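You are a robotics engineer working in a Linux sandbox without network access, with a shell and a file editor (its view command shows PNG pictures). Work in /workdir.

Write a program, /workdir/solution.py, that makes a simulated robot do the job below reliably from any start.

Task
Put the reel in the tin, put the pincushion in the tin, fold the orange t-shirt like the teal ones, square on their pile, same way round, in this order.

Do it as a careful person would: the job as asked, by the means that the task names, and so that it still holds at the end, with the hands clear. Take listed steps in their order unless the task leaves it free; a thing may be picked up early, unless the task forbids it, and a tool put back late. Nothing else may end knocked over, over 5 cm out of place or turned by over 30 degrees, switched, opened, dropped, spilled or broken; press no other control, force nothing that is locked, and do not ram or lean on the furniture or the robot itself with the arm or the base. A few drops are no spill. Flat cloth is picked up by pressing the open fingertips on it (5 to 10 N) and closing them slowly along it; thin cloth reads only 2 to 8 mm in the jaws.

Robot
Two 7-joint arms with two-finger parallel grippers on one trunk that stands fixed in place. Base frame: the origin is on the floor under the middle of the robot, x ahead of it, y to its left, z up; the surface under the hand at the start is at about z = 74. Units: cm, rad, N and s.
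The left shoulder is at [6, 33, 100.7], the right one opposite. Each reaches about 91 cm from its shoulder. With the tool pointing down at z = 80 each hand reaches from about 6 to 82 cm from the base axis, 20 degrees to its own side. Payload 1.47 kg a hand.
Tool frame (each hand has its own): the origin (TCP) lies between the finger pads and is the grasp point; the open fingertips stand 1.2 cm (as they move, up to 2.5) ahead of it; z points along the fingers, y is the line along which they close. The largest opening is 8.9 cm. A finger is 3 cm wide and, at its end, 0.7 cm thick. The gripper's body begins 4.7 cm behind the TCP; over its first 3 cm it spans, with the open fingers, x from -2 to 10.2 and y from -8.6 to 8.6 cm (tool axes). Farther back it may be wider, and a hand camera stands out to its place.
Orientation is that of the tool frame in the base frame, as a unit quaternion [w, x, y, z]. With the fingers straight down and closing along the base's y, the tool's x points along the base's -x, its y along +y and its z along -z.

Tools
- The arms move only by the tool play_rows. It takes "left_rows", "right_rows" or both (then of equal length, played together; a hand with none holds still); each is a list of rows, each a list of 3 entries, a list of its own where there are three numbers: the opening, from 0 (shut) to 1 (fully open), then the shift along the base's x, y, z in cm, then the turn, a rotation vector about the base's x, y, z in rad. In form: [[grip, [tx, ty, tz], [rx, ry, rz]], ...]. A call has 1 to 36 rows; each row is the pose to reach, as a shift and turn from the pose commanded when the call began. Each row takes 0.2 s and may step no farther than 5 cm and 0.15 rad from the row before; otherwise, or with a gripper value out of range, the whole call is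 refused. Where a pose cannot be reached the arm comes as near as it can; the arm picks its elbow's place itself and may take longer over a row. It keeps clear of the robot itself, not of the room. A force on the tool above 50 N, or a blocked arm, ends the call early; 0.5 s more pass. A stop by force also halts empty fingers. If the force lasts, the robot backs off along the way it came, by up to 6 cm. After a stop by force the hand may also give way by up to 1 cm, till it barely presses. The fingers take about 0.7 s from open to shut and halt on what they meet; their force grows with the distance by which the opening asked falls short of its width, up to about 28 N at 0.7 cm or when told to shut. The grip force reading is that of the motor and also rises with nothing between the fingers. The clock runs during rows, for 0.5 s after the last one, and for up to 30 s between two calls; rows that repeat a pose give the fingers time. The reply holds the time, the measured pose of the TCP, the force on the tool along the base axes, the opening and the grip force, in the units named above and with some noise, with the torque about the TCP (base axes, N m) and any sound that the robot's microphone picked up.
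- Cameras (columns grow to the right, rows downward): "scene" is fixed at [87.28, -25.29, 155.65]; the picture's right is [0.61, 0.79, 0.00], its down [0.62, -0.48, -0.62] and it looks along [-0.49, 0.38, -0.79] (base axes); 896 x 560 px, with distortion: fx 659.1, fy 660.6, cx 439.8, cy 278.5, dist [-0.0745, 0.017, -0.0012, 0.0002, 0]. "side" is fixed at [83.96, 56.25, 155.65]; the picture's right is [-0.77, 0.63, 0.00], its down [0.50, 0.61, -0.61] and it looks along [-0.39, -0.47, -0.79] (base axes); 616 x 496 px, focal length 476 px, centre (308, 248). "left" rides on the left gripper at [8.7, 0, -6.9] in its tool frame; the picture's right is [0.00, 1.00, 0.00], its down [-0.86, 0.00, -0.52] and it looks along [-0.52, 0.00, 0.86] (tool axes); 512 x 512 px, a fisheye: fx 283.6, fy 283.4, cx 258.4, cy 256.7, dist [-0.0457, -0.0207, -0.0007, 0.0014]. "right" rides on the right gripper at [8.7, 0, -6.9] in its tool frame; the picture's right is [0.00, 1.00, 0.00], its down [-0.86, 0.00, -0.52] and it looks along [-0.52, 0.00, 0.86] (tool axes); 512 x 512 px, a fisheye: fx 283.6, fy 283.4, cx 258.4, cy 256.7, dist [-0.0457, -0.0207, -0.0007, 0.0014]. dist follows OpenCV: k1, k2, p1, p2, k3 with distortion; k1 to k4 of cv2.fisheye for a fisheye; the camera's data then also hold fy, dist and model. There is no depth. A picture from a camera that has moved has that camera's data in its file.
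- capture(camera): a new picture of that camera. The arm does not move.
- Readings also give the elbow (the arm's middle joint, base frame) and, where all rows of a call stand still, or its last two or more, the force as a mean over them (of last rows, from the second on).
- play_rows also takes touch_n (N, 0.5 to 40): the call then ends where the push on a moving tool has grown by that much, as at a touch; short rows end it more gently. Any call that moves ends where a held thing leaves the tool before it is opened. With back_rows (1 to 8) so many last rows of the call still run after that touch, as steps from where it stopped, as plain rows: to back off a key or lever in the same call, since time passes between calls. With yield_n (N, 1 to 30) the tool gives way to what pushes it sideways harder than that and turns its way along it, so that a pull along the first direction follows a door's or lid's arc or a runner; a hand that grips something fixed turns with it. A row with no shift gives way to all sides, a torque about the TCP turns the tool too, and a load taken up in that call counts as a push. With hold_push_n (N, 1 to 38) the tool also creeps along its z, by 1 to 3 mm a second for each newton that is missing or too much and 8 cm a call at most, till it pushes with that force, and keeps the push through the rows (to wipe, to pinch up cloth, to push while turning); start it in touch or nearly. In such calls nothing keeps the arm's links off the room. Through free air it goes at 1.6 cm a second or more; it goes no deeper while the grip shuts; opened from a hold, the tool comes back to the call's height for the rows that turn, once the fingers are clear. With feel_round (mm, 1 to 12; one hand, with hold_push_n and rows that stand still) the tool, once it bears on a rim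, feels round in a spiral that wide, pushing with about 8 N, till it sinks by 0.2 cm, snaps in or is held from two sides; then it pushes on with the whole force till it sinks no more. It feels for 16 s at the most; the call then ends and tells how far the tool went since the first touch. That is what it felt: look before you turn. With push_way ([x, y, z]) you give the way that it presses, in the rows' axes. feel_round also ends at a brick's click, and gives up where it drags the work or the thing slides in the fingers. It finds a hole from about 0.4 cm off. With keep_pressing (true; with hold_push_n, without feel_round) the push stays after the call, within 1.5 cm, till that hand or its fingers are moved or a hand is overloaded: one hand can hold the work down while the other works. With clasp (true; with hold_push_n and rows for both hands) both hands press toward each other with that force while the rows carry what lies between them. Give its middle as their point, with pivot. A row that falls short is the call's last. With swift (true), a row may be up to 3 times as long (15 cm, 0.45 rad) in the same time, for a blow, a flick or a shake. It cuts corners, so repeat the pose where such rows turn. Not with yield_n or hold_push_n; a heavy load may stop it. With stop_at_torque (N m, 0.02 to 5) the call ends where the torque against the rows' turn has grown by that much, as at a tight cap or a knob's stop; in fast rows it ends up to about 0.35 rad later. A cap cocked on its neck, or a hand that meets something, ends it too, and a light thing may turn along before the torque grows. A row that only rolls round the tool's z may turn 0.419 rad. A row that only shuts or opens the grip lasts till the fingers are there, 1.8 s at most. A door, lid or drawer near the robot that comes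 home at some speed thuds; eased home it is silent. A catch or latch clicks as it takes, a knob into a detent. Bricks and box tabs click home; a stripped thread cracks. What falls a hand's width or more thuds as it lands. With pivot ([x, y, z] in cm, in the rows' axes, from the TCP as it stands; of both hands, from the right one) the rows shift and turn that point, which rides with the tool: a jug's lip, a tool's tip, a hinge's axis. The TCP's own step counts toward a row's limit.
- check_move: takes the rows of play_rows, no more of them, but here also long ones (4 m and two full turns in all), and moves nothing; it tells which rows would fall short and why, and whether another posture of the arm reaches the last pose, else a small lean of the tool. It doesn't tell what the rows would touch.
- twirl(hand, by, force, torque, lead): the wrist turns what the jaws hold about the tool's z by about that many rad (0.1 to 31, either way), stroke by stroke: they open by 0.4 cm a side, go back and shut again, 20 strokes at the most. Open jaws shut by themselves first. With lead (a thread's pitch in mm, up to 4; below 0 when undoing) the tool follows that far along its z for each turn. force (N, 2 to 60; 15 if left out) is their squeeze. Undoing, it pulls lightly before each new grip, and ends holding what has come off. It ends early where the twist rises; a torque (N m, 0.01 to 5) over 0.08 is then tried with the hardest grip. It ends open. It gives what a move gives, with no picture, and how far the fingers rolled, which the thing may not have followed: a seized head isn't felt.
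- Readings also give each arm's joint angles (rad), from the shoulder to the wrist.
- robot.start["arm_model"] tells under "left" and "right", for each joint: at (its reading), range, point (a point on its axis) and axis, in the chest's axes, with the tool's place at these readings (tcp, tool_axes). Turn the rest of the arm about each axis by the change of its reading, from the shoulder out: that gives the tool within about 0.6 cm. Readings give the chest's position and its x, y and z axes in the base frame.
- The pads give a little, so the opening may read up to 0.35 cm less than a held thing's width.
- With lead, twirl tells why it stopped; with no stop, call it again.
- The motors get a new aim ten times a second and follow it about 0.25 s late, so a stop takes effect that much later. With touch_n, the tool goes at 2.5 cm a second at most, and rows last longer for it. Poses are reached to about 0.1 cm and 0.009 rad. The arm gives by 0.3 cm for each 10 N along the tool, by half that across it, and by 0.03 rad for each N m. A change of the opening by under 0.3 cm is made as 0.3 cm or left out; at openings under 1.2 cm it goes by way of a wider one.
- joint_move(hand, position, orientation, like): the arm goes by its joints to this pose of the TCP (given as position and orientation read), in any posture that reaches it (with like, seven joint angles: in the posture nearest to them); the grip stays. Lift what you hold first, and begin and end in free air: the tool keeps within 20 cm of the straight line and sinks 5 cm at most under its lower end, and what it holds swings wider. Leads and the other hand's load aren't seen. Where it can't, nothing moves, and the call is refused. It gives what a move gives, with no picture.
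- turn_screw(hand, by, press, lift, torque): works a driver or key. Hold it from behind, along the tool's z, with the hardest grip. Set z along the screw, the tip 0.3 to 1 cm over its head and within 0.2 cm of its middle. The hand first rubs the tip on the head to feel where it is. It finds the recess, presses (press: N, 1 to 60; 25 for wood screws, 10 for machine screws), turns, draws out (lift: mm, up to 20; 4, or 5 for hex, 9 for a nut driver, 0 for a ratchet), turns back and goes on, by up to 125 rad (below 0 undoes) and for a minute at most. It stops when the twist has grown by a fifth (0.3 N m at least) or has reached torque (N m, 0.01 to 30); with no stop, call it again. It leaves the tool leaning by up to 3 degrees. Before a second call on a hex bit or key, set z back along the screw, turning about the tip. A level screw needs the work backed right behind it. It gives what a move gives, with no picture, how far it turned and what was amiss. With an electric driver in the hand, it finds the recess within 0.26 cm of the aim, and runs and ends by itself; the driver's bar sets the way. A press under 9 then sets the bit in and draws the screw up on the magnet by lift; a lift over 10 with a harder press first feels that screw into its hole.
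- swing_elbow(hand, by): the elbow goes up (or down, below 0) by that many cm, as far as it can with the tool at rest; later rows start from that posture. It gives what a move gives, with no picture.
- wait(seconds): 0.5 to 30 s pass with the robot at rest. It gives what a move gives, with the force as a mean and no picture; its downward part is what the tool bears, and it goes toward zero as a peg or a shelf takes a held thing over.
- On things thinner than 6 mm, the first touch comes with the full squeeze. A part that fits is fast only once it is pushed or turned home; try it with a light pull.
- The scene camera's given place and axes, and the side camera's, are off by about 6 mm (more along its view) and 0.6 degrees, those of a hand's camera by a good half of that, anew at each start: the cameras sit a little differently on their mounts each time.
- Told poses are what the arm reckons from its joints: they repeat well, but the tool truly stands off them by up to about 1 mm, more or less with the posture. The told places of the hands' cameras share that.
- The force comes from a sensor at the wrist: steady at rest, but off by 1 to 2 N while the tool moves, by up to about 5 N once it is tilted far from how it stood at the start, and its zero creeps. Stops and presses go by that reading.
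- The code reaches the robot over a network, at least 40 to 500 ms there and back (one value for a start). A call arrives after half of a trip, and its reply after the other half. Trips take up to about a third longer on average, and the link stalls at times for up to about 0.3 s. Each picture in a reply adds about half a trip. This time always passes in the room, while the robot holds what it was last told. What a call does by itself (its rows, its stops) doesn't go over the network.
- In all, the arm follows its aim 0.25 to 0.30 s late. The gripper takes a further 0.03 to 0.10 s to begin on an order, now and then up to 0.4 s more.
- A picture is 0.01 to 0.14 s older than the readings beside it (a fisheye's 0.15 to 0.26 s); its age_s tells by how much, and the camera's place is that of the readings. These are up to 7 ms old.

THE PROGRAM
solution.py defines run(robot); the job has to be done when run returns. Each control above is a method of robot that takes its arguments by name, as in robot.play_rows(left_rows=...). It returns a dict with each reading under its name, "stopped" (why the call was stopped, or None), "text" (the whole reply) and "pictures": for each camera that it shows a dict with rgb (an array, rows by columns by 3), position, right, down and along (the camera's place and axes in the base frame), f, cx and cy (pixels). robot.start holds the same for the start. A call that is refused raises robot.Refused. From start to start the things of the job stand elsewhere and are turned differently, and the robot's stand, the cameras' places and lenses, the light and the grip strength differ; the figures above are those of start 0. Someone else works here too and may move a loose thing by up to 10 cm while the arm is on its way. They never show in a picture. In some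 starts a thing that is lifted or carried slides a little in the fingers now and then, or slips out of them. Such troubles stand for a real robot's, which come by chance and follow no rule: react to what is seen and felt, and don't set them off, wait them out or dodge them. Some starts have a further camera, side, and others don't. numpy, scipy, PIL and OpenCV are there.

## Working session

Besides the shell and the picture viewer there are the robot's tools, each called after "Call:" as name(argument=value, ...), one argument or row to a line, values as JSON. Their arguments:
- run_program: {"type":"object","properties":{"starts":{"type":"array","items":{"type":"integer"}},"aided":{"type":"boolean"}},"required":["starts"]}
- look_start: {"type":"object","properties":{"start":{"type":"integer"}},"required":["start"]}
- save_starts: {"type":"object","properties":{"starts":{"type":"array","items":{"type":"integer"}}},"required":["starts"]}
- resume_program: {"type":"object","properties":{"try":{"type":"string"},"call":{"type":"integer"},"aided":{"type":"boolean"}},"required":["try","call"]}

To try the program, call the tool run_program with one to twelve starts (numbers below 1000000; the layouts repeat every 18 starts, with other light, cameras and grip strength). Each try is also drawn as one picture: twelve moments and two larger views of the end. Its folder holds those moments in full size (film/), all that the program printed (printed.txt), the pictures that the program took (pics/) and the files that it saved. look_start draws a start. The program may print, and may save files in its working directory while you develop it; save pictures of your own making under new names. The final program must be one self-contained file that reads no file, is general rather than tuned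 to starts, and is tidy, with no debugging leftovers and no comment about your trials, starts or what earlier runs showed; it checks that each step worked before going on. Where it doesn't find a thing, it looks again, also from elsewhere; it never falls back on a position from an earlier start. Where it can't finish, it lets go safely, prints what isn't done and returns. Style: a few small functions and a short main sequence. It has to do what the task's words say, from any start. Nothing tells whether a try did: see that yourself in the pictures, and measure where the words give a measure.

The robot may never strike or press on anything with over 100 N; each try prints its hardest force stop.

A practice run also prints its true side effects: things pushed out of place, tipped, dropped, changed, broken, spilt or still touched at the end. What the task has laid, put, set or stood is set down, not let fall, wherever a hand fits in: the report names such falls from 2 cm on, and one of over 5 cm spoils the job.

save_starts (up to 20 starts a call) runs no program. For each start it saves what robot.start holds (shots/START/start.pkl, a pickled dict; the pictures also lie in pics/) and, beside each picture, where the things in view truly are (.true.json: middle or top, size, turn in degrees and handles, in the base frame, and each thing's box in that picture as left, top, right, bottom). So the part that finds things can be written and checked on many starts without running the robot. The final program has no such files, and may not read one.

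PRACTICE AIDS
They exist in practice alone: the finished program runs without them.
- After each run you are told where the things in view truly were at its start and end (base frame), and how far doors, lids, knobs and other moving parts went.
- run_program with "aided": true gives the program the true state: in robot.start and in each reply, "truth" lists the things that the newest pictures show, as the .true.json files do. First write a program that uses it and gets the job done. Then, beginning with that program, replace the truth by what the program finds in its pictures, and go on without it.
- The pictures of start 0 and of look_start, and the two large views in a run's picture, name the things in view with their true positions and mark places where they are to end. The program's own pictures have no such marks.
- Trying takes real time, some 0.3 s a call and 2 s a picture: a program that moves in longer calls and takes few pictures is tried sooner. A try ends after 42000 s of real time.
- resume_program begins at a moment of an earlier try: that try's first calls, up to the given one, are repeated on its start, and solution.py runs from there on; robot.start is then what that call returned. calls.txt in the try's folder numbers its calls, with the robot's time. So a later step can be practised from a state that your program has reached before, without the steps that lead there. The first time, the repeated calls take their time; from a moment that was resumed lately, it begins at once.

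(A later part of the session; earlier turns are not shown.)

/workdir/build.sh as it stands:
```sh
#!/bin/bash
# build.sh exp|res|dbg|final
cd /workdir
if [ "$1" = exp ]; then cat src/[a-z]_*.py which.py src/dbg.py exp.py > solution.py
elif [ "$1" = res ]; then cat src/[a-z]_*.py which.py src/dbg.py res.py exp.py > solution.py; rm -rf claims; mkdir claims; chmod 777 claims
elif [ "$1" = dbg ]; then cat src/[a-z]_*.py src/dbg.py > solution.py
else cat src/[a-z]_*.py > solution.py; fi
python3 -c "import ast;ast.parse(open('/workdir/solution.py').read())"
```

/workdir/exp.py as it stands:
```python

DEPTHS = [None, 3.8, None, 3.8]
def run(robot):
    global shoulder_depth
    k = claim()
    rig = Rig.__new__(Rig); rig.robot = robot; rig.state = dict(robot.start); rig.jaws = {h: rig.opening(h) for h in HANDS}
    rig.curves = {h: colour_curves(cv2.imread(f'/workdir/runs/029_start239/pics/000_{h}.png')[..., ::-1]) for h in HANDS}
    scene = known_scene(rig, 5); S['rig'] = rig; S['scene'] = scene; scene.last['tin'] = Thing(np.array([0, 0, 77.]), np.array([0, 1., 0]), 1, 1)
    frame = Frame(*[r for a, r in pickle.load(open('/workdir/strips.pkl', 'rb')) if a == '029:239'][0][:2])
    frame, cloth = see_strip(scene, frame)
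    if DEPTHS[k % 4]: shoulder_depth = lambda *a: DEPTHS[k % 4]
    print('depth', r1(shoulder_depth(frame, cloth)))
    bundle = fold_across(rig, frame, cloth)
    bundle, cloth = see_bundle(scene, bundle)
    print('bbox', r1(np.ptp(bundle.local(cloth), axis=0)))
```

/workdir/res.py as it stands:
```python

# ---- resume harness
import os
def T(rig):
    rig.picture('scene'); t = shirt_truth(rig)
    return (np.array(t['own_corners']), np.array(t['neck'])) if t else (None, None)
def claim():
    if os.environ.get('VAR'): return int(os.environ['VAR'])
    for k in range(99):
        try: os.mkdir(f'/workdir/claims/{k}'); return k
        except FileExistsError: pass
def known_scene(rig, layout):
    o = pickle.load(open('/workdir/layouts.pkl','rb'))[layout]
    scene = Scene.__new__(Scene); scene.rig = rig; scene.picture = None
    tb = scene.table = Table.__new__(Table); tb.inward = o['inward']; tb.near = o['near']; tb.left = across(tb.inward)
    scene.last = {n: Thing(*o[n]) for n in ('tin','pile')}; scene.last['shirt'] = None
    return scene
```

```bash
cd /workdir && cat src/d_shape.py src/e_air.py src/g_pile.py src/z_main.py
```

```text
# ---------------------------------------------------------------- the shirt's shape

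# halves of outlines, as (how far from the hem, how far from the middle line)
FLAT = np.array([(0, 15.2), (10, 15.8), (25.5, 16.2), (25, 20), (32.5, 24.5), (39, 16), (43, 8), (44.2, 5), (43, 2.5)])
LANE = np.array([(-4, 12), (-1, 18), (21, 18), (23, 19.5), (30, 25.5), (42, 25.5), (49, 12)])    # room for folding
WIDE_LANE = np.array([(-1, 18), (13, 18), (15, 23.5), (35, 25.5), (50, 25.5)])    # room for the first lay
HEM_DEPTH = 46.     # how far from the table's edge the hem lies for folding
PILE_HEIGHT = 4.2


class Frame:
    """A place on the table with a direction; for the flat shirt, the middle of its hem and the way to its collar."""

    def __init__(self, origin, way):
        self.origin, self.way, self.left = at(origin, TABLE), level(way), across(way)

    def spot(self, along, side=0):
        return self.origin + along * self.way + side * self.left

    def local(self, points):
        return (points - self.origin) @ np.array([self.way, self.left]).T

    def moved(self, along):
        return Frame(self.spot(along), self.way)

    def reversed(self):
        return Frame(self.origin, -self.way)

    def toward(self, other, share):
        return Frame(self.origin + (other.origin - self.origin) * share, turned(self.way, angle(self.way, other.way) * share))

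    def near(self, other, distance, degrees):
        return gap(self.origin, other.origin) < distance and abs(angle(self.way, other.way)) < degrees

    def box(self, length=23., width=19.):
        return Thing(self.origin, self.way, length, width)


def outside(half, points):
    """How far points (along, side) lie outside the outline that has the given half."""
    outline = np.concatenate([half, half[::-1] * (1, -1)]).astype('f4')
    return -np.array([cv2.pointPolygonTest(outline, (float(a), float(b)), True) for a, b in points])


def fit(half, rim, frame):
    """The frame near the given one in which the outline fits the rim's points best."""
    def moved(x):
        way = turned(frame.way, 3 * x[2])
        return Frame(frame.spot(20) + at(x, 0) - 20 * way, way)

    x = np.ones(3) * .1
    for scale in (2., .5):
        x = least_squares(lambda x: outside(half, moved(x - 10).local(rim)), x + 10, loss='cauchy', f_scale=scale,
                          diff_step=.01, max_nfev=15).x - 10
    return moved(x)


def settle(frame, lacks):
    """The frame near the given one that leaves little of the lacks, which are lengths that count above 0."""
    def moved(x):
        return Frame(frame.origin + at(x, 0), turned(frame.way, 5 * x[2]))

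    return moved(least_squares(lambda x: np.r_[.08 * (x - 20), np.maximum(lacks(moved(x - 20)), 0)], np.full(3, 20.),
                               diff_step=.01, max_nfev=25).x - 20)


def rectangle(cloth, way):
    """The rectangle that fits the cloth's hull, with its direction near the given one."""
    frame = Frame(cloth.mean(0), way)
    hull = cv2.convexHull(frame.local(cloth).astype('f4'))[:, 0]
    edges = (np.roll(hull, -1, 0) - hull) @ [1, 1j]
    frame = Frame(frame.origin, turned(way, np.angle(np.abs(edges) @ np.exp(4j * np.angle(edges)), deg=True) / 4))
    m = cv2.moments(cv2.convexHull(frame.local(cloth).astype('f4')))
    return Thing(frame.spot(m['m10'] / m['m00'], m['m01'] / m['m00']), frame.way,
                 np.sqrt(12 * m['mu20'] / m['m00']), np.sqrt(12 * m['mu02'] / m['m00']))


def extent(frame, cloth, direction, offset, band=.8):
    """How far the cloth reaches along a direction from the frame's origin, on the line at offset to its left."""
    q = Frame(frame.origin, direction).local(cloth)
    return q[np.abs(q[:, 1] - offset) < band, 0].max(initial=-np.inf)


def half_widths(frame, cloth, sign, stations):
    return np.array([extent(frame, cloth, sign * frame.left, -sign * along) for along in stations])


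def look_at_cloth(scene, target, height=48, lift=.4, colours=('orange',)):
    """Points of the cloth that lies so far above the table, and of its free rim."""
    view = Map(scene.view(target, height), at(target, TABLE + lift), 44, .2)
    depth = scene.table.depth(view.points)
    mask = see_shirt(view, (depth > -3) & (depth < 66) & (scene.last['tin'].distance(view.points) > 0), colours)
    if mask is None:
        raise Failed('the cloth is not where it was left')
    scene.last['pile' if 'teal' in colours else 'shirt'] = view.box(mask)
    rim = mask & ~ndimage.binary_erosion(mask) & ndimage.binary_erosion(view.seen, iterations=3) & (depth > 1)
    return view.points[mask], view.points[rim][::3]


def see_folded(scene, frame, lift, colours):
    """The frame at the middle of folded cloth that lies about at the given frame, and the cloth's points."""
    for _ in range(3):
        cloth, _ = look_at_cloth(scene, frame.origin, 40, lift, colours)
        box, guess = rectangle(cloth, frame.way), frame
        frame = Frame(box.middle, box.way)
        if gap(frame.origin, guess.origin) < 7:
            break
    return frame, cloth


# ---------------------------------------------------------------- making room

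def radius(p):
    return min(gap(p, SHOULDER[hand]) for hand in HANDS)


def stretch(frame, along, apart):
    """How far the farther hand is from its shoulder when both hold the shirt so far from its hem and so far apart."""
    return max(gap(frame.spot(along, -SIDE[hand] * apart / 2), SHOULDER[hand]) for hand in HANDS)


def room(frame, half, thing):
    return outside(half, frame.local(thing.outline())).min()


def space(a, b):
    """The gap between two rectangles (below 0: they overlap)."""
    ways = np.array([a.way, across(a.way), b.way, across(b.way)]).T
    a, b = a.outline() @ ways, b.outline() @ ways
    return max((a.min(0) - b.max(0)).max(), (b.min(0) - a.max(0)).max())


def press(rig, hand, p, force):
    """Lower a hand onto what lies at p or a little below, until it presses with about that force."""
    free = rig.force(hand)[2]
    rig.move({hand: (p + 2 * UP, None, None)})
    rig.move({hand: (p - .6 * UP, None, None)}, step=.5, touch_n=3)
    for _ in range(6):
        missing = force - rig.force(hand)[2] + free
        if abs(missing) < 1.5:
            break
        rig.move({hand: (rig.place(hand) - np.clip(missing / 15, -.3, .4) * UP, None, None)})


def slide(rig, here, there, top=0., force=5.):
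    """Press the open fingertips on cloth at one frame's origin and slide it along to the other frame."""
    hand = nearest_hand(here.origin, there.origin)
    far = max(here, there, key=lambda frame: gap(frame.origin, SHOULDER[hand]))
    camera = angle(far.way, outward(hand, far.origin))

    def pose(frame, clearance):
        p, turn, _ = touching(hand, frame.origin, clearance, turned(frame.way, camera))
        return p + 1.2 * turn.apply(UP), turn, OPEN

    rig.reach({hand: pose(here, top + 7)})
    low = pose(here, top)[0]
    press(rig, hand, low, force)
    top += rig.place(hand)[2] - low[2]
    count = 2 + int(gap(here.origin, there.origin) / 6 + abs(angle(here.way, there.way)) / 25)
    rig.move({hand: [pose(here.toward(there, share), top) for share in np.linspace(0, 1, count)]}, step=2)
    rig.move({hand: (rig.place(hand) + 6 * UP, None, None)})


class Pile:
    """The teal pile, which is slid about as a whole, also with the shirt on it."""

    def __init__(self, rig, scene):
        self.rig, self.scene, self.loaded = rig, scene, False
        found = scene.find('pile')
        self.frame, self.cloth = Frame(found.middle, found.way), None
        self.home = self.look()

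    def look(self):
        colours = ('teal', 'orange') if self.loaded else ('teal',)
        self.frame, self.cloth = see_folded(self.scene, self.frame, PILE_HEIGHT + self.loaded, colours)
        return self.frame

    def slide_to(self, goal, distance, degrees):
        """Returns whether the pile got so near the goal; a firm press keeps its layers from slipping on each other."""
        for _ in range(3):
            if self.look().near(goal, distance, degrees):
                return True
            slide(self.rig, self.frame, goal, PILE_HEIGHT + .7 * self.loaded, 12 if self.loaded else 7)
            self.frame = goal
        return self.look().near(goal, distance, degrees)

    def go_home(self):
        """Slide the pile back, sparing it the last few degrees of the turn; returns whether it got there."""
        spared = np.clip(angle(self.home.way, self.frame.way), -6, 6)
        return self.slide_to(Frame(self.home.origin, turned(self.home.way, spared)), 2.8, 14)


def shortfall(lane):
    """By how much the hands fall short of laying the hem at the lane's end and folding it there."""
    return next((short for short in np.arange(0, 35, .5)
                 if stretch(lane, 2 + short, 26) < 85.5 and radius(lane.spot(2 + short)) < 87), 35)


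def choose_lanes(scene):
    """Where the shirt is first laid, hem away from the robot, and where it is then laid flat for folding.

    Both are the same unless one hand hardly reaches onto the table; then the second runs along the table's edge.
    """
    table, tin, pile = scene.table, scene.last['tin'], scene.last['pile']

    def cost(frame, effort):
        return 9 * max(2 - room(frame, LANE, pile), 0) + .25 * max(1 - room(frame, WIDE_LANE, tin), 0) + effort

    start = pile.middle @ table.left
    first = min((Frame(table.spot(start + s, HEM_DEPTH), -table.inward) for s in range(15, 60)),
                key=lambda f: cost(f, .3 * stretch(f, 7, 26) + 3 * max(stretch(f, 25, 44) - 86, 0)))
    if min(shortfall(first), shortfall(Frame(table.spot(0, HEM_DEPTH), first.way))) < 14:
        return first, first
    way = -table.left * SIDE[OTHER[nearest_hand(first.origin)]]
    return first, min((Frame(table.spot(start + s, d), way) for s in range(45, 75) for d in range(20, 27)),
                      key=lambda f: cost(f, 3 * max(stretch(f, 2, 26) - 83, stretch(f, 43, 26) - 88, 0)
                                         - table.depth(f.origin) + .6 * f.origin @ way))


def slide_tin(rig, scene, goal):
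    """Take the tin by its rim and slide it to the goal."""
    tin = scene.last['tin']
    hand, shift = nearest_hand(tin.middle, goal), at(goal - tin.middle, 0)
    walls = [(tin.middle + sign * (size / 2 - .4) * normal, normal, dislike) for sign in (1, -1)
             for normal, size, dislike in ((across(tin.way), tin.width, 0), (tin.way, tin.length, 25))]
    rated = []
    for p, normal, dislike in walls:
        turn = upright(hand, at(max(p, p + shift, key=lambda p: gap(p, SHOULDER[hand])), TABLE + 8), normal)
        if turn is not None:
            rated.append((dislike + tilt_of(turn), tips_at(p, turn, 1.5), turn))
    if not rated:
        return
    _, p, turn = min(rated, key=lambda r: r[0])
    rig.reach({hand: (p + 7 * UP, turn, 2.6)})
    rig.move({hand: (p + 3 * UP, None, None)})
    rig.move({hand: (p, None, None)}, step=1.5, touch_n=6)
    if rig.place(hand)[2] < p[2] + .8:
        rig.move({hand: [(None, None, 0), (p + shift, None, None), (None, None, 2.6)]}, step=1.5)
    rig.move({hand: (rig.place(hand) + 8 * UP, None, None)}, step=2.5)
    tin.middle = tin.middle + shift


def make_room(rig, scene, pile):
    """Slide the pile and the tin aside where they keep the hands from the shirt; returns the lanes."""
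    def clearance(shift):
        moved = Thing(tin.middle + shift, tin.way, tin.length, tin.width)
        return min(room(first, WIDE_LANE, moved), room(lane, LANE, moved))

    table, (first, lane) = scene.table, choose_lanes(scene)
    aside = first.origin @ table.left
    if first is lane and aside > 12:
        aside = min(aside, table.free_to_right(scene.view(pile.frame.origin, 40), pile.frame.origin) - 11.5)
        if aside > 3:
            pile.slide_to(Frame(pile.frame.origin - aside * table.left, table.inward), 3, 12)
            first, lane = choose_lanes(scene)
    for _ in range(3):
        tin = scene.find('tin')
        if clearance(0) > 0:
            break
        shifts = [table.left * s + table.inward * d for s in range(22) for d in range(-14, 17, 2)
                  if d >= min(0, 11 - table.depth(tin.middle))]
        slide_tin(rig, scene, tin.middle + min(shifts, key=lambda s: np.linalg.norm(s) + 9 * max(1.2 - clearance(s), 0)
                                               + max(radius(tin.middle + s) - 74, 0)))
    return first, lane


def return_tin(rig, scene, home):
    """Returns whether the tin is back in its place."""
    for _ in range(4):
        if gap(scene.find('tin').middle, home) < 1.5:
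            return True
        slide_tin(rig, scene, home)
    return False


# ---------------------------------------------------------------- holding cloth

def has_cloth(rig, *hands):
    return all(.1 < rig.opening(hand) < 1.8 for hand in hands)


def pinch(rig, grips, depth, scoop=0, pinned=True):
    """Gather an edge of the cloth with one or both hands; grips gives each (edge point, inward way, camera's side).

    The inner finger pins the cloth so far from its edge while the outer one, lower by the scoop, sweeps up to it.
    If not pinned, both fingers start on the cloth and meet there, which also takes an edge beside a thick pleat.
    """
    width, starts, ends = depth + 1.9, {}, {}
    for hand, (edge, inward, camera) in grips.items():
        p, turn, _ = touching(hand, edge + depth * inward, -.05, camera, scoop * np.sign(across(camera) @ inward), scoop > 0)
        ends[hand] = p + UP * width / 2 * abs(turn.apply([0, 1, 0])[2])
        starts[hand] = ends[hand] - inward * width / 2 * pinned, turn
    rig.reach({hand: (p + 5 * UP, turn, width) for hand, (p, turn) in starts.items()})
    free = {hand: rig.force(hand)[2] for hand in grips}
    rig.move({hand: [(p + UP, None, None, 2), (p, None, None, 2)] for hand, (p, _) in starts.items()})
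    closing = {}
    for hand, (p, _) in starts.items():
        z = rig.place(hand)[2] - np.clip((7 - rig.force(hand)[2] + free[hand]) / 22, -.6, .4)
        closing[hand] = [(at(p, z), None, None), (at(ends[hand], z), None, 0, 3 if pinned else 6)]
    rig.move(closing)
    if not has_cloth(rig, *grips):
        let_go(rig, {hand: -inward * 2 for hand, (_, inward, _) in grips.items()})
        return False
    return True


def let_go(rig, sweeps, width=3.2):
    """Open the hands, sweep each along its vector so that the gathered edge lies down, and rise."""
    ways = {}
    for hand, sweep in sweeps.items():
        p = rig.place(hand) + UP * width / 2 * abs(rig.turn(hand).apply([0, 1, 0])[2])
        rows, up = 1 + int(np.linalg.norm(sweep) / 2), 9 * UP * (p[2] < TABLE + 25)
        ways[hand] = [(p, None, width), (p + sweep, None, None, rows), (p + sweep + up, None, None)]
    rig.move(ways, step=3.6)


def spread(frame, span, cameras, path):
    """Waypoints for both hands, span apart across the frame, from (along, clearance) pairs."""
    return {hand: [carrying(hand, frame.spot(along, SIDE[hand] * span / 2), clearance, cameras[hand])
< truncated lines 322-399 >
...oss(ahead))
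    found = view.blobs(view.morph(view.colour('orange'), cv2.MORPH_OPEN, .6), 8)
    if not found:
        return None
    cloth = view.points[found[0]]
    low = cloth[cloth[:, 2] < cloth[:, 2].min() + .4]
    return unit(low[np.linalg.norm(low - low[low[:, 2].argmin()], axis=1) < 4].mean(0) - picture['position'])


def lowest_tip(rig, top):
    """The lowest tip of the shirt that hangs from top, from two looks of the right hand side by side; or None."""
    ahead, eyes, rays = turned(outward('right', top), -15), [], []
    p, turn, _ = side_look(top, 92, 14, 63)
    for shift in (-7, 7):
        rig.move({'right': [(p + shift * across(ahead), turn, OPEN), (None, None, None)]})
        picture = rig.picture('right')
        eyes.append(np.array(picture['position']))
        rays.append(lowest_ray(picture, top, ahead))
        if rays[-1] is None:
            return None
    far = np.linalg.lstsq(np.stack([rays[0], -rays[1]], 1), eyes[1] - eyes[0], rcond=None)[0]
    a, b = (eye + f * ray for eye, f, ray in zip(eyes, far, rays))
    return (a + b) / 2 if np.linalg.norm(a - b) < 2.5 and gap(a, top) < 15 and a[2] > TABLE + 6 else None


def take_other_sleeve(rig, side):
    """Hold the shirt up with the left hand and grip its lowest tip with the right one."""
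    top = HANG - 8 * HANG_WAY - 4 * outward('left', HANG)
    turn = squared('left', HANG, side * HANG_WAY, outward('left', HANG))
    rig.move({'left': [rise(rig, 'left'), (HANG, turn, None), (None, None, None, 2)],
              'right': [(None, None, OPEN), side_look(top - 7 * across(outward('right', top)), 92, 17)]})
    for attempt in range(4):
        if not has_cloth(rig, 'left'):
            break
        tip = lowest_tip(rig, top)
        if tip is None:
            rig.move({'left': (HANG - 5 * UP, None, None)})
        else:
            z = tip[2] + 2 + .6 * attempt
            rig.move({'right': [side_look(tip, z + 1.5, 8, 70, 5.), side_look(tip, z, -.3, 71, 5.), (None, None, 0)]}, step=4)
            if has_cloth(rig, *HANDS):
                return True
            rig.move({'right': [(None, None, 5.), side_look(tip, z, 9, 68)]})
    return False


def leave_laid(rig, scene, sweeps, width):
    """Let go of the shirt if both hands have got down to the table with it; else put it down and return False."""
    if any(rig.place(hand)[2] > TABLE + 10 for hand in HANDS):
        put_down(rig, scene)
        return False
    let_go(rig, sweeps, width)
    return True


def open_by_sleeves(rig, scene, lane, toward):
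    """Take the shirt by both sleeves and lay it down with its hem flat and away from the robot.

    A stretched arm will have to lean over its sleeve to reach the hem, so it leaves that nearer to the table's edge.
    """
    table, side = scene.table, take_sleeve(rig, scene, lane, toward)
    if not take_other_sleeve(rig, side):
        put_down(rig, scene)
        return False
    span = np.linalg.norm(np.subtract(*[rig.place(h) + 1.5 * rig.turn(h).apply(UP) for h in HANDS])) + 3
    frame = Frame(lane.spot(HEM_DEPTH, 2.5), table.inward)
    far = next((d for d in range(31, 0, -1) if stretch(frame.moved(d).reversed(), 0, span) < 88), 0)
    near = np.clip(far - 26, -3, 4)
    cameras = {'left': side * table.left, 'right': table.left}
    ways = spread(frame, span, cameras, [(far, 37), (far, 28), (near, 14), (near / 2 + 4, 10)])
    for hand, way in ways.items():
        spot = frame.spot(9, SIDE[hand] * span / 2)
        nearer = np.interp(gap(spot, SHOULDER[hand]), (68, 79), (0, 3.5))
        way.append(carrying(hand, spot - nearer * frame.way, 1.5, cameras[hand]))
    rig.move(ways, step=4.2)
    return leave_laid(rig, scene, {hand: table.left * SIDE[hand] for hand in HANDS}, 3.5)


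# ---------------------------------------------------------------- laying it flat by its hem

def hem_corners(cloth, rim, ahead):
    """The ends of the cloth's straight far edge, for the left and the right hand; None if it is no hem."""
    def on_edge(way):
        return np.sum(rim @ way > (cloth @ way).max() - 1.2)

    frame = Frame(cloth.mean(0), max((turned(ahead, a) for a in range(-36, 37, 2)), key=on_edge))
    q = frame.local(cloth)
    far = q[q[:, 0] > q[:, 0].max() - 3.]
    sides = np.sort(far[:, 1])
    run = max(np.split(sides, np.flatnonzero(np.diff(sides) > 1) + 1), key=np.ptp)
    if not 27 < np.ptp(run) < 33.8:
        return None
    return {hand: frame.spot(extent(frame, cloth, frame.way, end - 2.5 * SIDE[hand]), end)
            for hand, end in (('left', run[-1]), ('right', run[0]))}


def lay_by_hem(rig, scene, corners, now, lane):
    """Lift the shirt by the corners of its hem, so that it hangs open, and lay it collar first in the lane.

    A collar that comes down on the table, not at its edge, needs a longer pull to draw the shirt smooth.
    """
    hem = Frame((corners['left'] + corners['right']) / 2, -across(corners['left'] - corners['right']))
    insets = {h: np.interp(gap(corners[h], SHOULDER[h]), (74, 86), (2, 1.2)) for h in HANDS}
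    if not pinch(rig, {h: (corners[h] - insets[h] * hem.way, -SIDE[h] * hem.left, hem.way) for h in HANDS}, 2.8):
        return False
    span = min(gap(*corners.values()) - 3.6, 26.4)
    pull = 45.5 if scene.table.depth(lane.spot(45)) > 6 else 43
    lifted, start = now.moved(43).reversed(), lane.moved(2 + pull + shortfall(lane)).reversed()
    ways = spread(hem, span, dict.fromkeys(HANDS, hem.way), [(-4, 10)])
    for frame in (lifted.toward(start, share) for share in np.linspace(0, 1, 4)):
        for hand, way in spread(frame, span, dict.fromkeys(HANDS, frame.way), [(0, 46)]).items():
            ways[hand] += way
    rig.move(ways, step=4.6)
    landing = spread(start, span, dict.fromkeys(HANDS, start.way), [(0, 39), (pull - 13, 4), (pull, .8)])
    rig.move(landing, step=4)
    if rig.place('left')[2] > TABLE + 35:    # the arms were in each other's way at the start
        rig.move({hand: way[1:] for hand, way in landing.items()}, step=4)
    return leave_laid(rig, scene, dict.fromkeys(HANDS, 0 * UP), 4.4)


def lies_flat(scene, frame, cloth, rim):
    """Whether the shirt lies face down with its sides straight and its shoulders and sleeves out."""
    q = frame.local(rim)
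    sides = np.abs(outside(FLAT, q[np.abs(q[:, 0] - 12) < 7]))
    shoulders = [(extent(frame, cloth, frame.way, side, 2), side) for side in (-6, 6)]
    view = Map(scene.picture, frame.spot(24), 14, .3)
    return (len(sides) > 12 and np.percentile(sides, 85) < 2
            and all(along > 39 or scene.table.depth(frame.spot(along, side)) < 1 for along, side in shoulders)
            and all(half_widths(frame, cloth, sign, range(24, 37)).max() > 17.7 for sign in (1, -1))
            and view.area(view.colour('yellow')) < 10)


def aim_at_collar(table, frame, cloth):
    """The frame turned about the hem's middle to run through the collar, if that lies smooth on the table."""
    def unlike(middle):
        rest = ends - np.interp(np.abs(sides - middle), FLAT[:4:-1, 1], FLAT[:4:-1, 0])
        return np.std(rest - np.polyval(np.polyfit(sides, rest, 1), sides))

    sides = np.arange(-11, 11.1, .4)
    ends = np.array([extent(frame, cloth, frame.way, side, .25) for side in sides]).clip(0)
    middle = min(np.arange(-3.5, 3.6, .1), key=unlike)
    clear = unlike(middle) < .35 and table.depth(frame.spot(44)) > 3
    return Frame(frame.origin, frame.spot(44, middle) - frame.origin) if clear else frame


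def lay_out(rig, scene, first, lane):
    """Bring the shirt from its heap to lie flat and face down in the lane; returns its frame and its points.

    Where no hem shows, it starts again from the tip that the right hand held, which hung lowest and so is a corner.
    """
    now, toward, laid = None, None, False
    for _ in range(8):
        if now is None:
            now = first if open_by_sleeves(rig, scene, first, toward) else None
            toward, laid = -scene.table.left, False
            continue
        cloth, rim = look_at_cloth(scene, now.spot(24 if laid else 29), 48 if laid else 40)
        if laid:
            frame = fit(FLAT, rim, lane.moved(shortfall(lane)))
            if lies_flat(scene, frame, cloth, rim):
                return aim_at_collar(scene.table, frame, cloth), cloth
            rig.unwind()
        corners = hem_corners(cloth, rim, -now.way)
        if corners is None:
            now = None
        elif lay_by_hem(rig, scene, corners, now, lane):
            now, laid = lane, True
    raise Failed('the shirt could not be laid out flat')


# ---------------------------------------------------------------- onto the pile

def see_bundle(scene, frame, under=0.):
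    return see_folded(scene, frame, under + 1.2, ('orange',))


def unreachable(scene, frame):
    """What a place of a folded shirt lacks for both hands to take it up or lay it there."""
    back = frame.reversed()
    return [-1 - scene.table.depth(frame.box().outline()).min(), 1 - space(frame.box(), scene.last['tin']),
            stretch(back, 8, APART) - 79, .25 * (stretch(back, 8, APART) - 70)]


def bring_together(rig, scene, bundle, pile):
    """Slide the pile, and if need be the folded shirt, to where both hands reach them; returns the shirt's place."""
    def pile_lacks(frame):
        crowding = 3 - space(frame.box(), bundle.box())
        return [*unreachable(scene, frame), stretch(frame.reversed(), -11, APART) - 83, .3 * crowding]

    def bundle_lacks(frame):
        fingers = np.array([frame.spot(-14, side * APART / 2) for side in (1, -1)])
        return [*unreachable(scene, frame), 2.5 - space(frame.box(), goal.box()), 3.5 - scene.table.depth(fingers).min()]

    bundle, _ = see_bundle(scene, bundle)
    goal = settle(Frame(pile.frame.origin, bundle.way), pile_lacks)
    aside = settle(bundle, bundle_lacks)
    for _ in range(3):
        if max(bundle_lacks(bundle)) < 1.5 or bundle.near(aside, 2, 10):
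            break
        slide(rig, bundle, aside, .5)
        bundle, _ = see_bundle(scene, aside)
    pile.slide_to(goal, 2.5, 12)
    return see_bundle(scene, bundle)


def lay_on_pile(rig, bundle, cloth, pile):
    """Lift the folded shirt by its fold, bring its collar to the pile's, and lay it down from there."""
    pair = Pair(rig, [bundle.moved(-8), pile.moved(-8), pile.moved(11)])
    grip = pair.take(bundle, cloth, 3, 12)
    if grip is None:
        return False
    hang, end = extent(bundle, cloth, bundle.way, 0, 9) - grip, pile.moved(grip - 1.3)
    lifted, above, high = bundle.moved(grip + 5), end.moved(hang), PILE_HEIGHT + hang + 4
    if not pair.carry([(bundle.moved(grip + 1), 6, 12, 1), (lifted, high, 12, 1), (lifted.toward(above, .5), high, 20, 1),
                       (above, high, 20, 1), (above, high, 20, 3)]):
        return False
    pair.carry([(end.moved(along), PILE_HEIGHT + clearance, scoop, 1) for along, clearance, scoop in
                [(hang - 1.5, hang - 1, 20), (.5 * hang, .5 * hang + 1.5, 20), (2, 4, 12), (0, 1.2, 12)]], 2.5)
    let_go(rig, dict.fromkeys(HANDS, 1.5 * UP - pile.way))
    return True


def misfit(frame, cloth, under):
    """The largest distance between an edge of the cloth and that of the cloth under it."""
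    top, below = frame.local(cloth), frame.local(under)
    return np.abs([top.min(0) - below.min(0), top.max(0) - below.max(0)]).max()


def put_on_pile(rig, scene, bundle, pile):
    """Returns whether the shirt came to lie square on the pile."""
    for _ in range(4):
        bundle, cloth = bring_together(rig, scene, bundle, pile)
        box = rectangle(cloth, bundle.way)
        if box.length > 30 or box.width > 27:
            raise Failed('the shirt did not stay folded')
        if lay_on_pile(rig, bundle, cloth, pile.frame):
            pile.loaded = True
            return misfit(pile.frame, see_bundle(scene, pile.frame, PILE_HEIGHT)[1], pile.cloth) < 2.8
        put_down(rig, scene)
    raise Failed('the folded shirt could not be gripped')


# ---------------------------------------------------------------- the job

def put_down(rig, scene):
    """Lower what is held onto the table with one hand, at a free place if it is up in the air, and let go."""
    holding = [hand for hand in HANDS if not rig.jaws[hand] and rig.opening(hand) > .06]
    if not holding:
        return
    scene.last['shirt'] = None if has_cloth(rig, *holding) else scene.last['shirt']
    spot, inward = free_spot(scene, 14), scene.table.inward
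    hand = min(holding, key=lambda h: gap(spot, SHOULDER[h]))
    if not rig.jaws[OTHER[hand]]:
        let_go(rig, {OTHER[hand]: 0 * UP})
    height, camera = rig.place(hand)[2] - TABLE, outward(hand, spot)
    if height > 14:
        rig.reach({hand: carrying(hand, spot + 12 * inward, height, camera)})
        rig.move({hand: carrying(hand, spot, 5, camera)})
    rig.move({hand: (at(rig.place(hand), TABLE + 3), None, None)}, step=1.5, touch_n=4)
    scene.last['shirt'] = scene.last['shirt'] or Thing(at(rig.place(hand) + 6 * inward, TABLE), inward, 30, 20)
    let_go(rig, {hand: 0 * UP}, 6)


def fold_onto(rig, scene, pile):
    """Fold the shirt onto the pile, starting afresh once if it gets away; returns whether it lies square."""
    first, lane = make_room(rig, scene, pile)
    aside = pile.frame
    for tries_left in (1, 0):
        try:
            frame, cloth = lay_out(rig, scene, first, lane)
            return put_on_pile(rig, scene, fold(rig, scene, frame, cloth), pile)
        except Failed:
            if pile.loaded or not tries_left:
                raise
            put_down(rig, scene)
            pile.slide_to(aside, 3, 12)


def fold_shirt(rig, scene):
    """Fold the shirt onto the pile, and slide back what was moved for it."""
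    pile, tin_home = Pile(rig, scene), scene.find('tin').middle
    try:
        square = fold_onto(rig, scene, pile)
    finally:
        put_down(rig, scene)
        back = pile.go_home(), return_tin(rig, scene, tin_home)
    if not square or any(np.ptp(pile.frame.local(pile.cloth), axis=0) > (25.4, 21.6)):
        raise Failed('the shirt does not lie neat and square on the pile')
    if not all(back):
        raise Failed('the pile or the tin is not back in its place')


def run(robot):
    rig, scene = Rig(robot), None
    to_do = ['put the reel in the tin', 'put the pincushion in the tin', 'fold the shirt onto the pile']
    try:
        scene = Scene(rig)
        for name in ('reel', 'pincushion'):
            put_in_tin(rig, scene, name)
            to_do.pop(0)
        fold_shirt(rig, scene)
        to_do = ['see that the reel and the pincushion are still in the tin']
        for name in ('reel', 'pincushion'):
            put_in_tin(rig, scene, name)
    except (Failed, robot.Refused, ValueError, ArithmeticError) as trouble:
        print(f"Not done: {', '.join(to_do)} ({trouble}).")
        if scene:
            with suppress(Failed, robot.Refused):
                put_down(rig, scene)
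    rig.untwist()
    rig.move({hand: rig.rest(hand) for hand in HANDS})
```

```bash
cd /workdir && ./build.sh final && wc -l solution.py && awk 'length>130' solution.py | wc -l && (python3 -m pyflakes solution.py 2>&1 | head) ; grep -n "print(\|open(\|pickle\|truth" solution.py; cp solution.py old/final034.py; rm -rf old/src034; cp -r src old/src034
```

```text
1606 solution.py
0
python3.13: No module named pyflakes
1601:        print(f"Not done: {', '.join(to_do)} ({trouble}).")
```

Call:
run_program(
  starts=[246,247,248,249,250,251,252,253,254,255,256,257],
)

```text
start 246: the program ran to its end; ended at 424 s after 188 calls; force stops 0; side effects: none; picture: runs/034_start246/film.png
truly, at the start (base frame, cm): reel middle [52.4, 11.5, 75.5], turned -138.0 degrees; mending tin top [59.9, 36.0, 74.4], turned 161.0 degrees; pincushion middle [48.2, -12.5, 75.6], turned -113.0 degrees; orange t-shirt middle [69.4, -0.4, 76.6], its own corners (two of the hem, then the upper outer ends) [[71.2, -0.7, 74.1], [66.9, 4.4, 74.1], [64.2, 7.6, 74.5], [77.1, -6.6, 74.1]], the middle of its top edge [67.5, 11.0, 74.1], 24% lying open; tin middle [59.9, 36.0, 75.7], turned 161.0 degrees
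truly, at the end (base frame, cm): reel middle [59.0, 34.5, 75.9], turned 162.0 degrees; mending tin top [60.1, 36.5, 74.4], turned 161.0 degrees; pincushion middle [61.0, 39.6, 76.0], turned 7.0 degrees; orange t-shirt middle [74.7, -31.0, 79.4], its own corners (two of the hem, then the upper outer ends) [[81.5, -28.8, 79.0], [83.4, -32.4, 79.3], [80.2, -32.3, 79.3], [80.1, -33.3, 80.1]], the middle of its top edge [82.9, -25.8, 78.3], 28% lying open

start 247: the program ran to its end; ended at 290 s after 154 calls; force stops 0; side effects: none; picture: runs/034_start247/film.png
truly, at the start (base frame, cm): reel middle [55.3, 42.9, 75.5], turned 60.0 degrees; mending tin top [60.5, 57.1, 74.4], turned 89.0 degrees; pincushion middle [71.6, -5.7, 75.6], turned -59.0 degrees; orange t-shirt middle [71.5, 18.8, 76.6], its own corners (two of the hem, then the upper outer ends) [[73.1, 17.7, 74.1], [71.0, 24.1, 74.1], [69.6, 28.1, 74.5], [76.4, 10.2, 74.1]], the middle of its top edge [73.9, 30.0, 74.1], 23% lying open; tin middle [60.5, 57.1, 75.7], turned 89.0 degrees; folded teal t-shirt middle [61.0, -26.1, 77.1], turned -79.0 degrees
truly, at the end (base frame, cm): reel middle [57.8, 57.4, 75.9], turned -93.0 degrees; mending tin top [60.5, 57.1, 74.4], turned 89.0 degrees; pincushion middle [63.5, 57.3, 76.0], turned -32.0 degrees; orange t-shirt middle [60.2, -26.9, 79.7], its own corners (two of the hem, then the upper outer ends) [[68.4, -23.4, 79.9], [68.6, -26.3, 78.9], [54.3, -34.2, 79.6], [63.8, -27.4, 79.9]], the middle of its top edge [70.8, -26.1, 78.4], 27% lying open

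start 248: the program ran to its end; ended at 341 s after 184 calls; force stops 0; side effects: none; picture: runs/034_start248/film.png
truly, at the start (base frame, cm): reel middle [56.3, 28.4, 75.5], turned 145.0 degrees; mending tin top [60.6, 50.6, 74.4], turned 23.0 degrees; pincushion middle [47.6, 16.8, 75.6], turned 133.0 degrees; orange t-shirt middle [69.1, 22.1, 76.6], its own corners (two of the hem, then the upper outer ends) [[70.8, 21.2, 74.1], [68.2, 27.4, 74.1], [66.5, 31.2, 74.5], [74.7, 13.9, 74.1]], the middle of its top edge [70.6, 33.5, 74.1], 24% lying open; folded teal t-shirt middle [71.0, -4.2, 77.1], turned -86.0 degrees; folded teal t-shirt middle [72.4, -4.7, 75.0], turned -89.0 degrees; tin middle [60.6, 50.6, 75.7], turned 23.0 degrees
truly, at the end (base frame, cm): reel middle [61.8, 48.2, 75.9], turned 113.0 degrees; mending tin top [60.7, 51.2, 74.4], turned 23.0 degrees; pincushion middle [59.6, 53.7, 76.0], turned 87.0 degrees; orange t-shirt middle [70.2, -4.2, 79.3], its own corners (two of the hem, then the upper outer ends) [[78.2, 1.7, 78.7], [78.9, -5.7, 79.3], [71.8, -9.6, 79.1], [76.8, -5.5, 79.4]], the middle of its top edge [81.0, -6.7, 78.3], 29% lying open
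Not done: fold the shirt onto the pile (the shirt does not lie neat and square on the pile).

start 249: the program ran to its end; ended at 342 s after 182 calls; force stops 0; side effects: none; picture: runs/034_start249/film.png
truly, at the start (base frame, cm): reel middle [53.4, 16.7, 75.5], turned 144.0 degrees; mending tin top [75.9, 35.5, 74.4], turned -151.0 degrees; pincushion middle [66.6, -7.8, 75.6], turned 86.0 degrees; orange t-shirt middle [76.3, 7.3, 76.6], its own corners (two of the hem, then the upper outer ends) [[78.0, 6.4, 74.1], [75.4, 12.6, 74.1], [73.7, 16.5, 74.5], [81.8, -0.9, 74.1]], the middle of its top edge [77.9, 18.7, 74.1], 24% lying open; folded teal t-shirt middle [66.5, -26.9, 77.1], turned -56.0 degrees; folded teal t-shirt middle [67.6, -27.3, 75.0], turned -59.0 degrees; tin middle [75.9, 35.5, 75.7], turned -151.0 degrees
truly, at the end (base frame, cm): reel middle [77.3, 38.7, 75.9], turned 29.0 degrees; mending tin top [76.2, 35.6, 74.4], turned -151.0 degrees; pincushion middle [77.6, 33.2, 76.0], turned 63.0 degrees; orange t-shirt middle [65.7, -26.7, 79.4], its own corners (two of the hem, then the upper outer ends) [[70.2, -22.2, 79.9], [72.3, -25.1, 78.8], [71.1, -26.5, 79.2], [72.0, -26.7, 81.0]], the middle of its top edge [75.7, -21.6, 78.5], 28% lying open

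start 250: the program ran to its end; ended at 343 s after 177 calls; force stops 0; side effects: none; picture: runs/034_start250/film.png
truly, at the start (base frame, cm): reel middle [55.1, 12.6, 75.5], turned -108.0 degrees; mending tin top [65.4, 29.3, 74.4], turned -125.0 degrees; pincushion middle [56.0, -23.0, 75.6], turned 177.0 degrees; orange t-shirt middle [70.6, -17.8, 76.6], its own corners (two of the hem, then the upper outer ends) [[72.5, -18.0, 74.1], [67.7, -13.3, 74.1], [64.7, -10.3, 74.5], [78.9, -23.2, 74.1]], the middle of its top edge [67.7, -6.6, 74.1], 24% lying open; tin middle [65.4, 29.3, 75.7], turned -125.0 degrees
truly, at the end (base frame, cm): reel middle [63.2, 31.7, 75.9], turned 55.0 degrees; mending tin top [65.5, 29.3, 74.4], turned -125.0 degrees; pincushion middle [68.1, 28.2, 76.0], turned -171.0 degrees; orange t-shirt middle [76.8, -37.6, 79.6], its own corners (two of the hem, then the upper outer ends) [[85.3, -36.2, 78.4], [85.3, -41.0, 78.4], [77.4, -43.0, 79.0], [78.1, -36.2, 79.9]], the middle of its top edge [87.1, -39.3, 78.5], 26% lying open

start 251: the program ran to its end; ended at 390 s after 187 calls; force stops 0; side effects: none; picture: runs/034_start251/film.png
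truly, at the start (base frame, cm): reel middle [55.5, 31.0, 75.5], turned 11.0 degrees; mending tin top [69.6, 31.7, 74.4], turned -152.0 degrees; pincushion middle [57.5, -3.4, 75.6], turned 98.0 degrees; orange t-shirt middle [68.3, 4.2, 76.6], its own corners (two of the hem, then the upper outer ends) [[70.1, 3.7, 74.1], [66.4, 9.2, 74.1], [64.0, 12.7, 74.5], [75.3, -2.8, 74.1]], the middle of its top edge [67.7, 15.7, 74.1], 24% lying open
truly, at the end (base frame, cm): reel middle [70.0, 35.6, 75.9], turned 26.0 degrees; mending tin top [70.3, 32.2, 74.4], turned -152.0 degrees; pincushion middle [71.9, 29.8, 76.0], turned 6.0 degrees; orange t-shirt middle [63.5, -30.3, 79.4], its own corners (two of the hem, then the upper outer ends) [[69.5, -27.8, 79.9], [69.4, -29.4, 79.0], [68.9, -31.4, 79.1], [70.8, -34.0, 79.8]], the middle of its top edge [75.0, -29.3, 78.3], 29% lying open

start 252: the program ran to its end; ended at 473 s after 203 calls; force stops 0; side effects: none; picture: runs/034_start252/film.png
truly, at the start (base frame, cm): reel middle [50.7, 7.6, 75.5], turned -60.0 degrees; mending tin top [57.6, 35.3, 74.4], turned -57.0 degrees; pincushion middle [48.1, -13.1, 75.6], turned 76.0 degrees; orange t-shirt middle [64.8, -6.5, 76.6], its own corners (two of the hem, then the upper outer ends) [[66.3, -7.7, 74.1], [64.6, -1.2, 74.1], [63.5, 2.9, 74.5], [69.1, -15.4, 74.1]], the middle of its top edge [67.9, 4.5, 74.1], 24% lying open; tin middle [57.6, 35.3, 75.7], turned -57.0 degrees
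truly, at the end (base frame, cm): reel middle [55.1, 34.2, 75.9], turned 124.0 degrees; mending tin top [57.7, 35.3, 74.4], turned -57.0 degrees; pincushion middle [60.1, 37.2, 76.0], turned 157.0 degrees; orange t-shirt middle [62.9, -0.3, 74.4], its own corners (two of the hem, then the upper outer ends) [[85.5, -14.5, 74.2], [85.3, 14.1, 74.7], [49.5, 15.1, 75.1], [56.3, -18.4, 74.2]], the middle of its top edge [42.7, 0.3, 74.2], 91% lying open
Not done: fold the shirt onto the pile (the shirt could not be laid out flat).

start 253: the program ran to its end; ended at 340 s after 172 calls; force stops 0; side effects: none; picture: runs/034_start253/film.png
truly, at the start (base frame, cm): reel middle [49.8, 26.4, 75.5], turned -36.0 degrees; mending tin top [59.5, 43.6, 74.4], turned -48.0 degrees; pincushion middle [53.9, -17.9, 75.6], turned 157.0 degrees; orange t-shirt middle [59.5, 6.0, 76.6], its own corners (two of the hem, then the upper outer ends) [[61.1, 4.9, 74.1], [59.1, 11.3, 74.1], [57.8, 15.3, 74.5], [64.3, -2.7, 74.1]], the middle of its top edge [62.2, 17.2, 74.1], 23% lying open; tin middle [59.5, 43.6, 75.7], turned -48.0 degrees
truly, at the end (base frame, cm): reel middle [57.4, 41.8, 75.9], turned -48.0 degrees; mending tin top [59.6, 43.6, 74.4], turned -48.0 degrees; pincushion middle [61.7, 46.0, 76.0], turned -114.0 degrees; orange t-shirt middle [75.7, -33.6, 79.5], its own corners (two of the hem, then the upper outer ends) [[83.5, -30.1, 79.3], [81.6, -31.8, 79.6], [80.1, -37.7, 79.1], [80.8, -35.1, 80.3]], the middle of its top edge [85.7, -30.1, 78.9], 27% lying open

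start 254: the program ran to its end; ended at 394 s after 210 calls; force stops 0; side effects: none; picture: runs/034_start254/film.png
truly, at the start (base frame, cm): reel middle [61.8, -15.5, 75.5], turned -164.0 degrees; mending tin top [76.4, -19.0, 74.4], turned 63.0 degrees; pincushion middle [43.1, -32.5, 75.6], turned 130.0 degrees; orange t-shirt middle [60.2, -41.2, 76.6], its own corners (two of the hem, then the upper outer ends) [[60.9, -43.0, 74.1], [62.6, -36.5, 74.1], [63.7, -32.4, 74.5], [59.7, -51.1, 74.1]], the middle of its top edge [68.3, -33.0, 74.1], 24% lying open; tin middle [76.4, -19.0, 75.7], turned 63.0 degrees; folded teal t-shirt middle [43.5, -75.6, 77.1], turned -165.0 degrees
truly, at the end (base frame, cm): reel middle [75.6, -14.4, 75.9], turned 62.0 degrees; mending tin top [76.3, -19.0, 74.4], turned 62.0 degrees; pincushion middle [79.2, -20.7, 76.0], turned 101.0 degrees; orange t-shirt middle [43.1, -74.0, 79.6], its own corners (two of the hem, then the upper outer ends) [[46.8, -78.8, 78.7], [45.3, -80.3, 78.9], [37.6, -80.5, 78.6], [45.7, -78.7, 79.3]], the middle of its top edge [46.5, -82.3, 78.4], 27% lying open

start 255: the program ran to its end; ended at 386 s after 186 calls; force stops 0; side effects: none; picture: runs/034_start255/film.png
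truly, at the start (base frame, cm): reel middle [61.2, 46.0, 75.5], turned -117.0 degrees; mending tin top [64.0, 59.9, 74.4], turned 62.0 degrees; pincushion middle [48.2, 16.1, 75.6], turned -102.0 degrees; orange t-shirt middle [70.2, 22.0, 76.6], its own corners (two of the hem, then the upper outer ends) [[71.7, 20.8, 74.1], [70.4, 27.4, 74.1], [69.6, 31.5, 74.5], [73.9, 12.9, 74.1]], the middle of its top edge [74.1, 32.9, 74.1], 24% lying open
truly, at the end (base frame, cm): reel middle [61.5, 61.5, 75.9], turned 62.0 degrees; mending tin top [64.1, 59.9, 74.4], turned 62.0 degrees; pincushion middle [66.3, 59.1, 76.0], turned -107.0 degrees; orange t-shirt middle [72.0, -1.3, 79.3], its own corners (two of the hem, then the upper outer ends) [[78.4, 3.1, 78.8], [78.4, -0.2, 79.0], [77.7, 3.3, 79.1], [78.9, -3.6, 80.4]], the middle of its top edge [83.6, 1.9, 78.3], 29% lying open

start 256: the program ran to its end; ended at 404 s after 218 calls; force stops 0; side effects: none; picture: runs/034_start256/film.png
truly, at the start (base frame, cm): reel middle [71.8, -35.7, 75.5], turned 11.0 degrees; mending tin top [74.6, -16.7, 74.4], turned -87.0 degrees; pincushion middle [41.1, -47.3, 75.6], turned 77.0 degrees; orange t-shirt middle [57.5, -54.3, 76.6], its own corners (two of the hem, then the upper outer ends) [[58.1, -56.2, 74.1], [60.6, -50.0, 74.1], [62.1, -46.0, 74.5], [55.6, -64.1, 74.1]], the middle of its top edge [66.7, -47.4, 74.1], 24% lying open; folded teal t-shirt middle [46.5, -79.6, 77.1], turned -160.0 degrees; folded teal t-shirt middle [46.4, -80.4, 75.0], turned -162.0 degrees; tin middle [74.6, -16.7, 75.7], turned -87.0 degrees
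truly, at the end (base frame, cm): reel middle [73.0, -16.0, 75.9], turned -85.0 degrees; mending tin top [74.5, -15.5, 74.4], turned -85.0 degrees; pincushion middle [77.4, -14.3, 76.0], turned 105.0 degrees; orange t-shirt middle [46.8, -77.1, 79.4], its own corners (two of the hem, then the upper outer ends) [[52.2, -80.8, 79.1], [45.5, -82.4, 78.6], [49.9, -82.4, 78.7], [52.3, -80.3, 79.3]], the middle of its top edge [52.8, -88.0, 77.8], 30% lying open

start 257: the program ran to its end; ended at 356 s after 186 calls; force stops 0; side effects: none; picture: runs/034_start257/film.png
truly, at the start (base frame, cm): reel middle [56.3, 12.7, 75.5], turned 171.0 degrees; mending tin top [69.9, 34.1, 74.4], turned -158.0 degrees; pincushion middle [60.6, -5.0, 75.6], turned 107.0 degrees; orange t-shirt middle [75.4, 12.3, 76.6], its own corners (two of the hem, then the upper outer ends) [[77.3, 12.4, 74.1], [71.9, 16.3, 74.1], [68.4, 18.8, 74.5], [84.4, 8.2, 74.1]], the middle of its top edge [70.8, 22.9, 74.1], 24% lying open; tin middle [69.9, 34.1, 75.7], turned -158.0 degrees
truly, at the end (base frame, cm): reel middle [71.1, 31.6, 75.9], turned -159.0 degrees; mending tin top [70.3, 34.4, 74.4], turned -159.0 degrees; pincushion middle [69.5, 37.5, 76.0], turned 75.0 degrees; orange t-shirt middle [79.9, -21.0, 79.4], its own corners (two of the hem, then the upper outer ends) [[86.4, -17.4, 79.7], [86.3, -19.1, 79.0], [87.8, -26.0, 79.0], [79.9, -13.9, 79.1]], the middle of its top edge [90.0, -18.8, 78.3], 29% lying open
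```

```bash
cd /workdir && cat fin.py && python3 fin.py view/a.png 034 246 247 248 249 250 251 && python3 fin.py view/b.png 034 252 253 254 255 256 257
```

```text
"""fin.py out run starts... : last top view of the loaded pile, to scale, collar up, with the teal outline (22.9x18.9) and the bare pile's fit"""
from tf import *
out,run=sys.argv[1:3];ims=[];labs=[]
for s in sys.argv[3:]:
    d=f'runs/{run}_start{s}';o=L[int(s)%18];best=None
    fs=sorted(glob.glob(d+'/pics/*_left.json')+glob.glob(d+'/pics/*_right.json'),key=lambda f:int(f.split('/')[-1].split('_')[0]))
    fs=[f for f in fs if 'true' not in f]
    for f in fs[::-1]:
        p=load(f);p['jaws']=8.88;h=f[:-5].split('_')[-1];f0=[x for x in fs if h in x][0]
        p['rgb']=cv2.LUT(p['rgb'],colour_curves(load(f0)['rgb']))
        v=Map(p,at(o['pile'][0],79.3),24,.15);m=see_shirt(v,v.seen,('orange','teal'))
        if m is None or not v.whole(m): continue
        b=rectangle(v.points[m],o['pile'][1])
        if gap(b.middle,p['position'])<22 or best is None: best=(f,p,b)
        if gap(b.middle,p['position'])<22: break
    if best is None: print(s,'none');continue
    f,p,b=best;v=Map(p,at(b.middle,79.3),16,.1,rows=-b.way,columns=-across(b.way));im=v.rgb[...,::-1].copy()
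    cv2.rectangle(im,(160-94,160-114),(160+94,160+114),(255,255,255),1);cv2.line(im,(160,20),(160,60),(255,255,255),1)
    ims.append(im);labs.append(f'{s} {b.length:.1f}x{b.width:.1f} {gap(b.middle,o["pile"][0]):.1f}cm {angle(o["pile"][1],b.way):.0f}d')
cv2.imwrite(out,mont(ims,4,None,labs))
```

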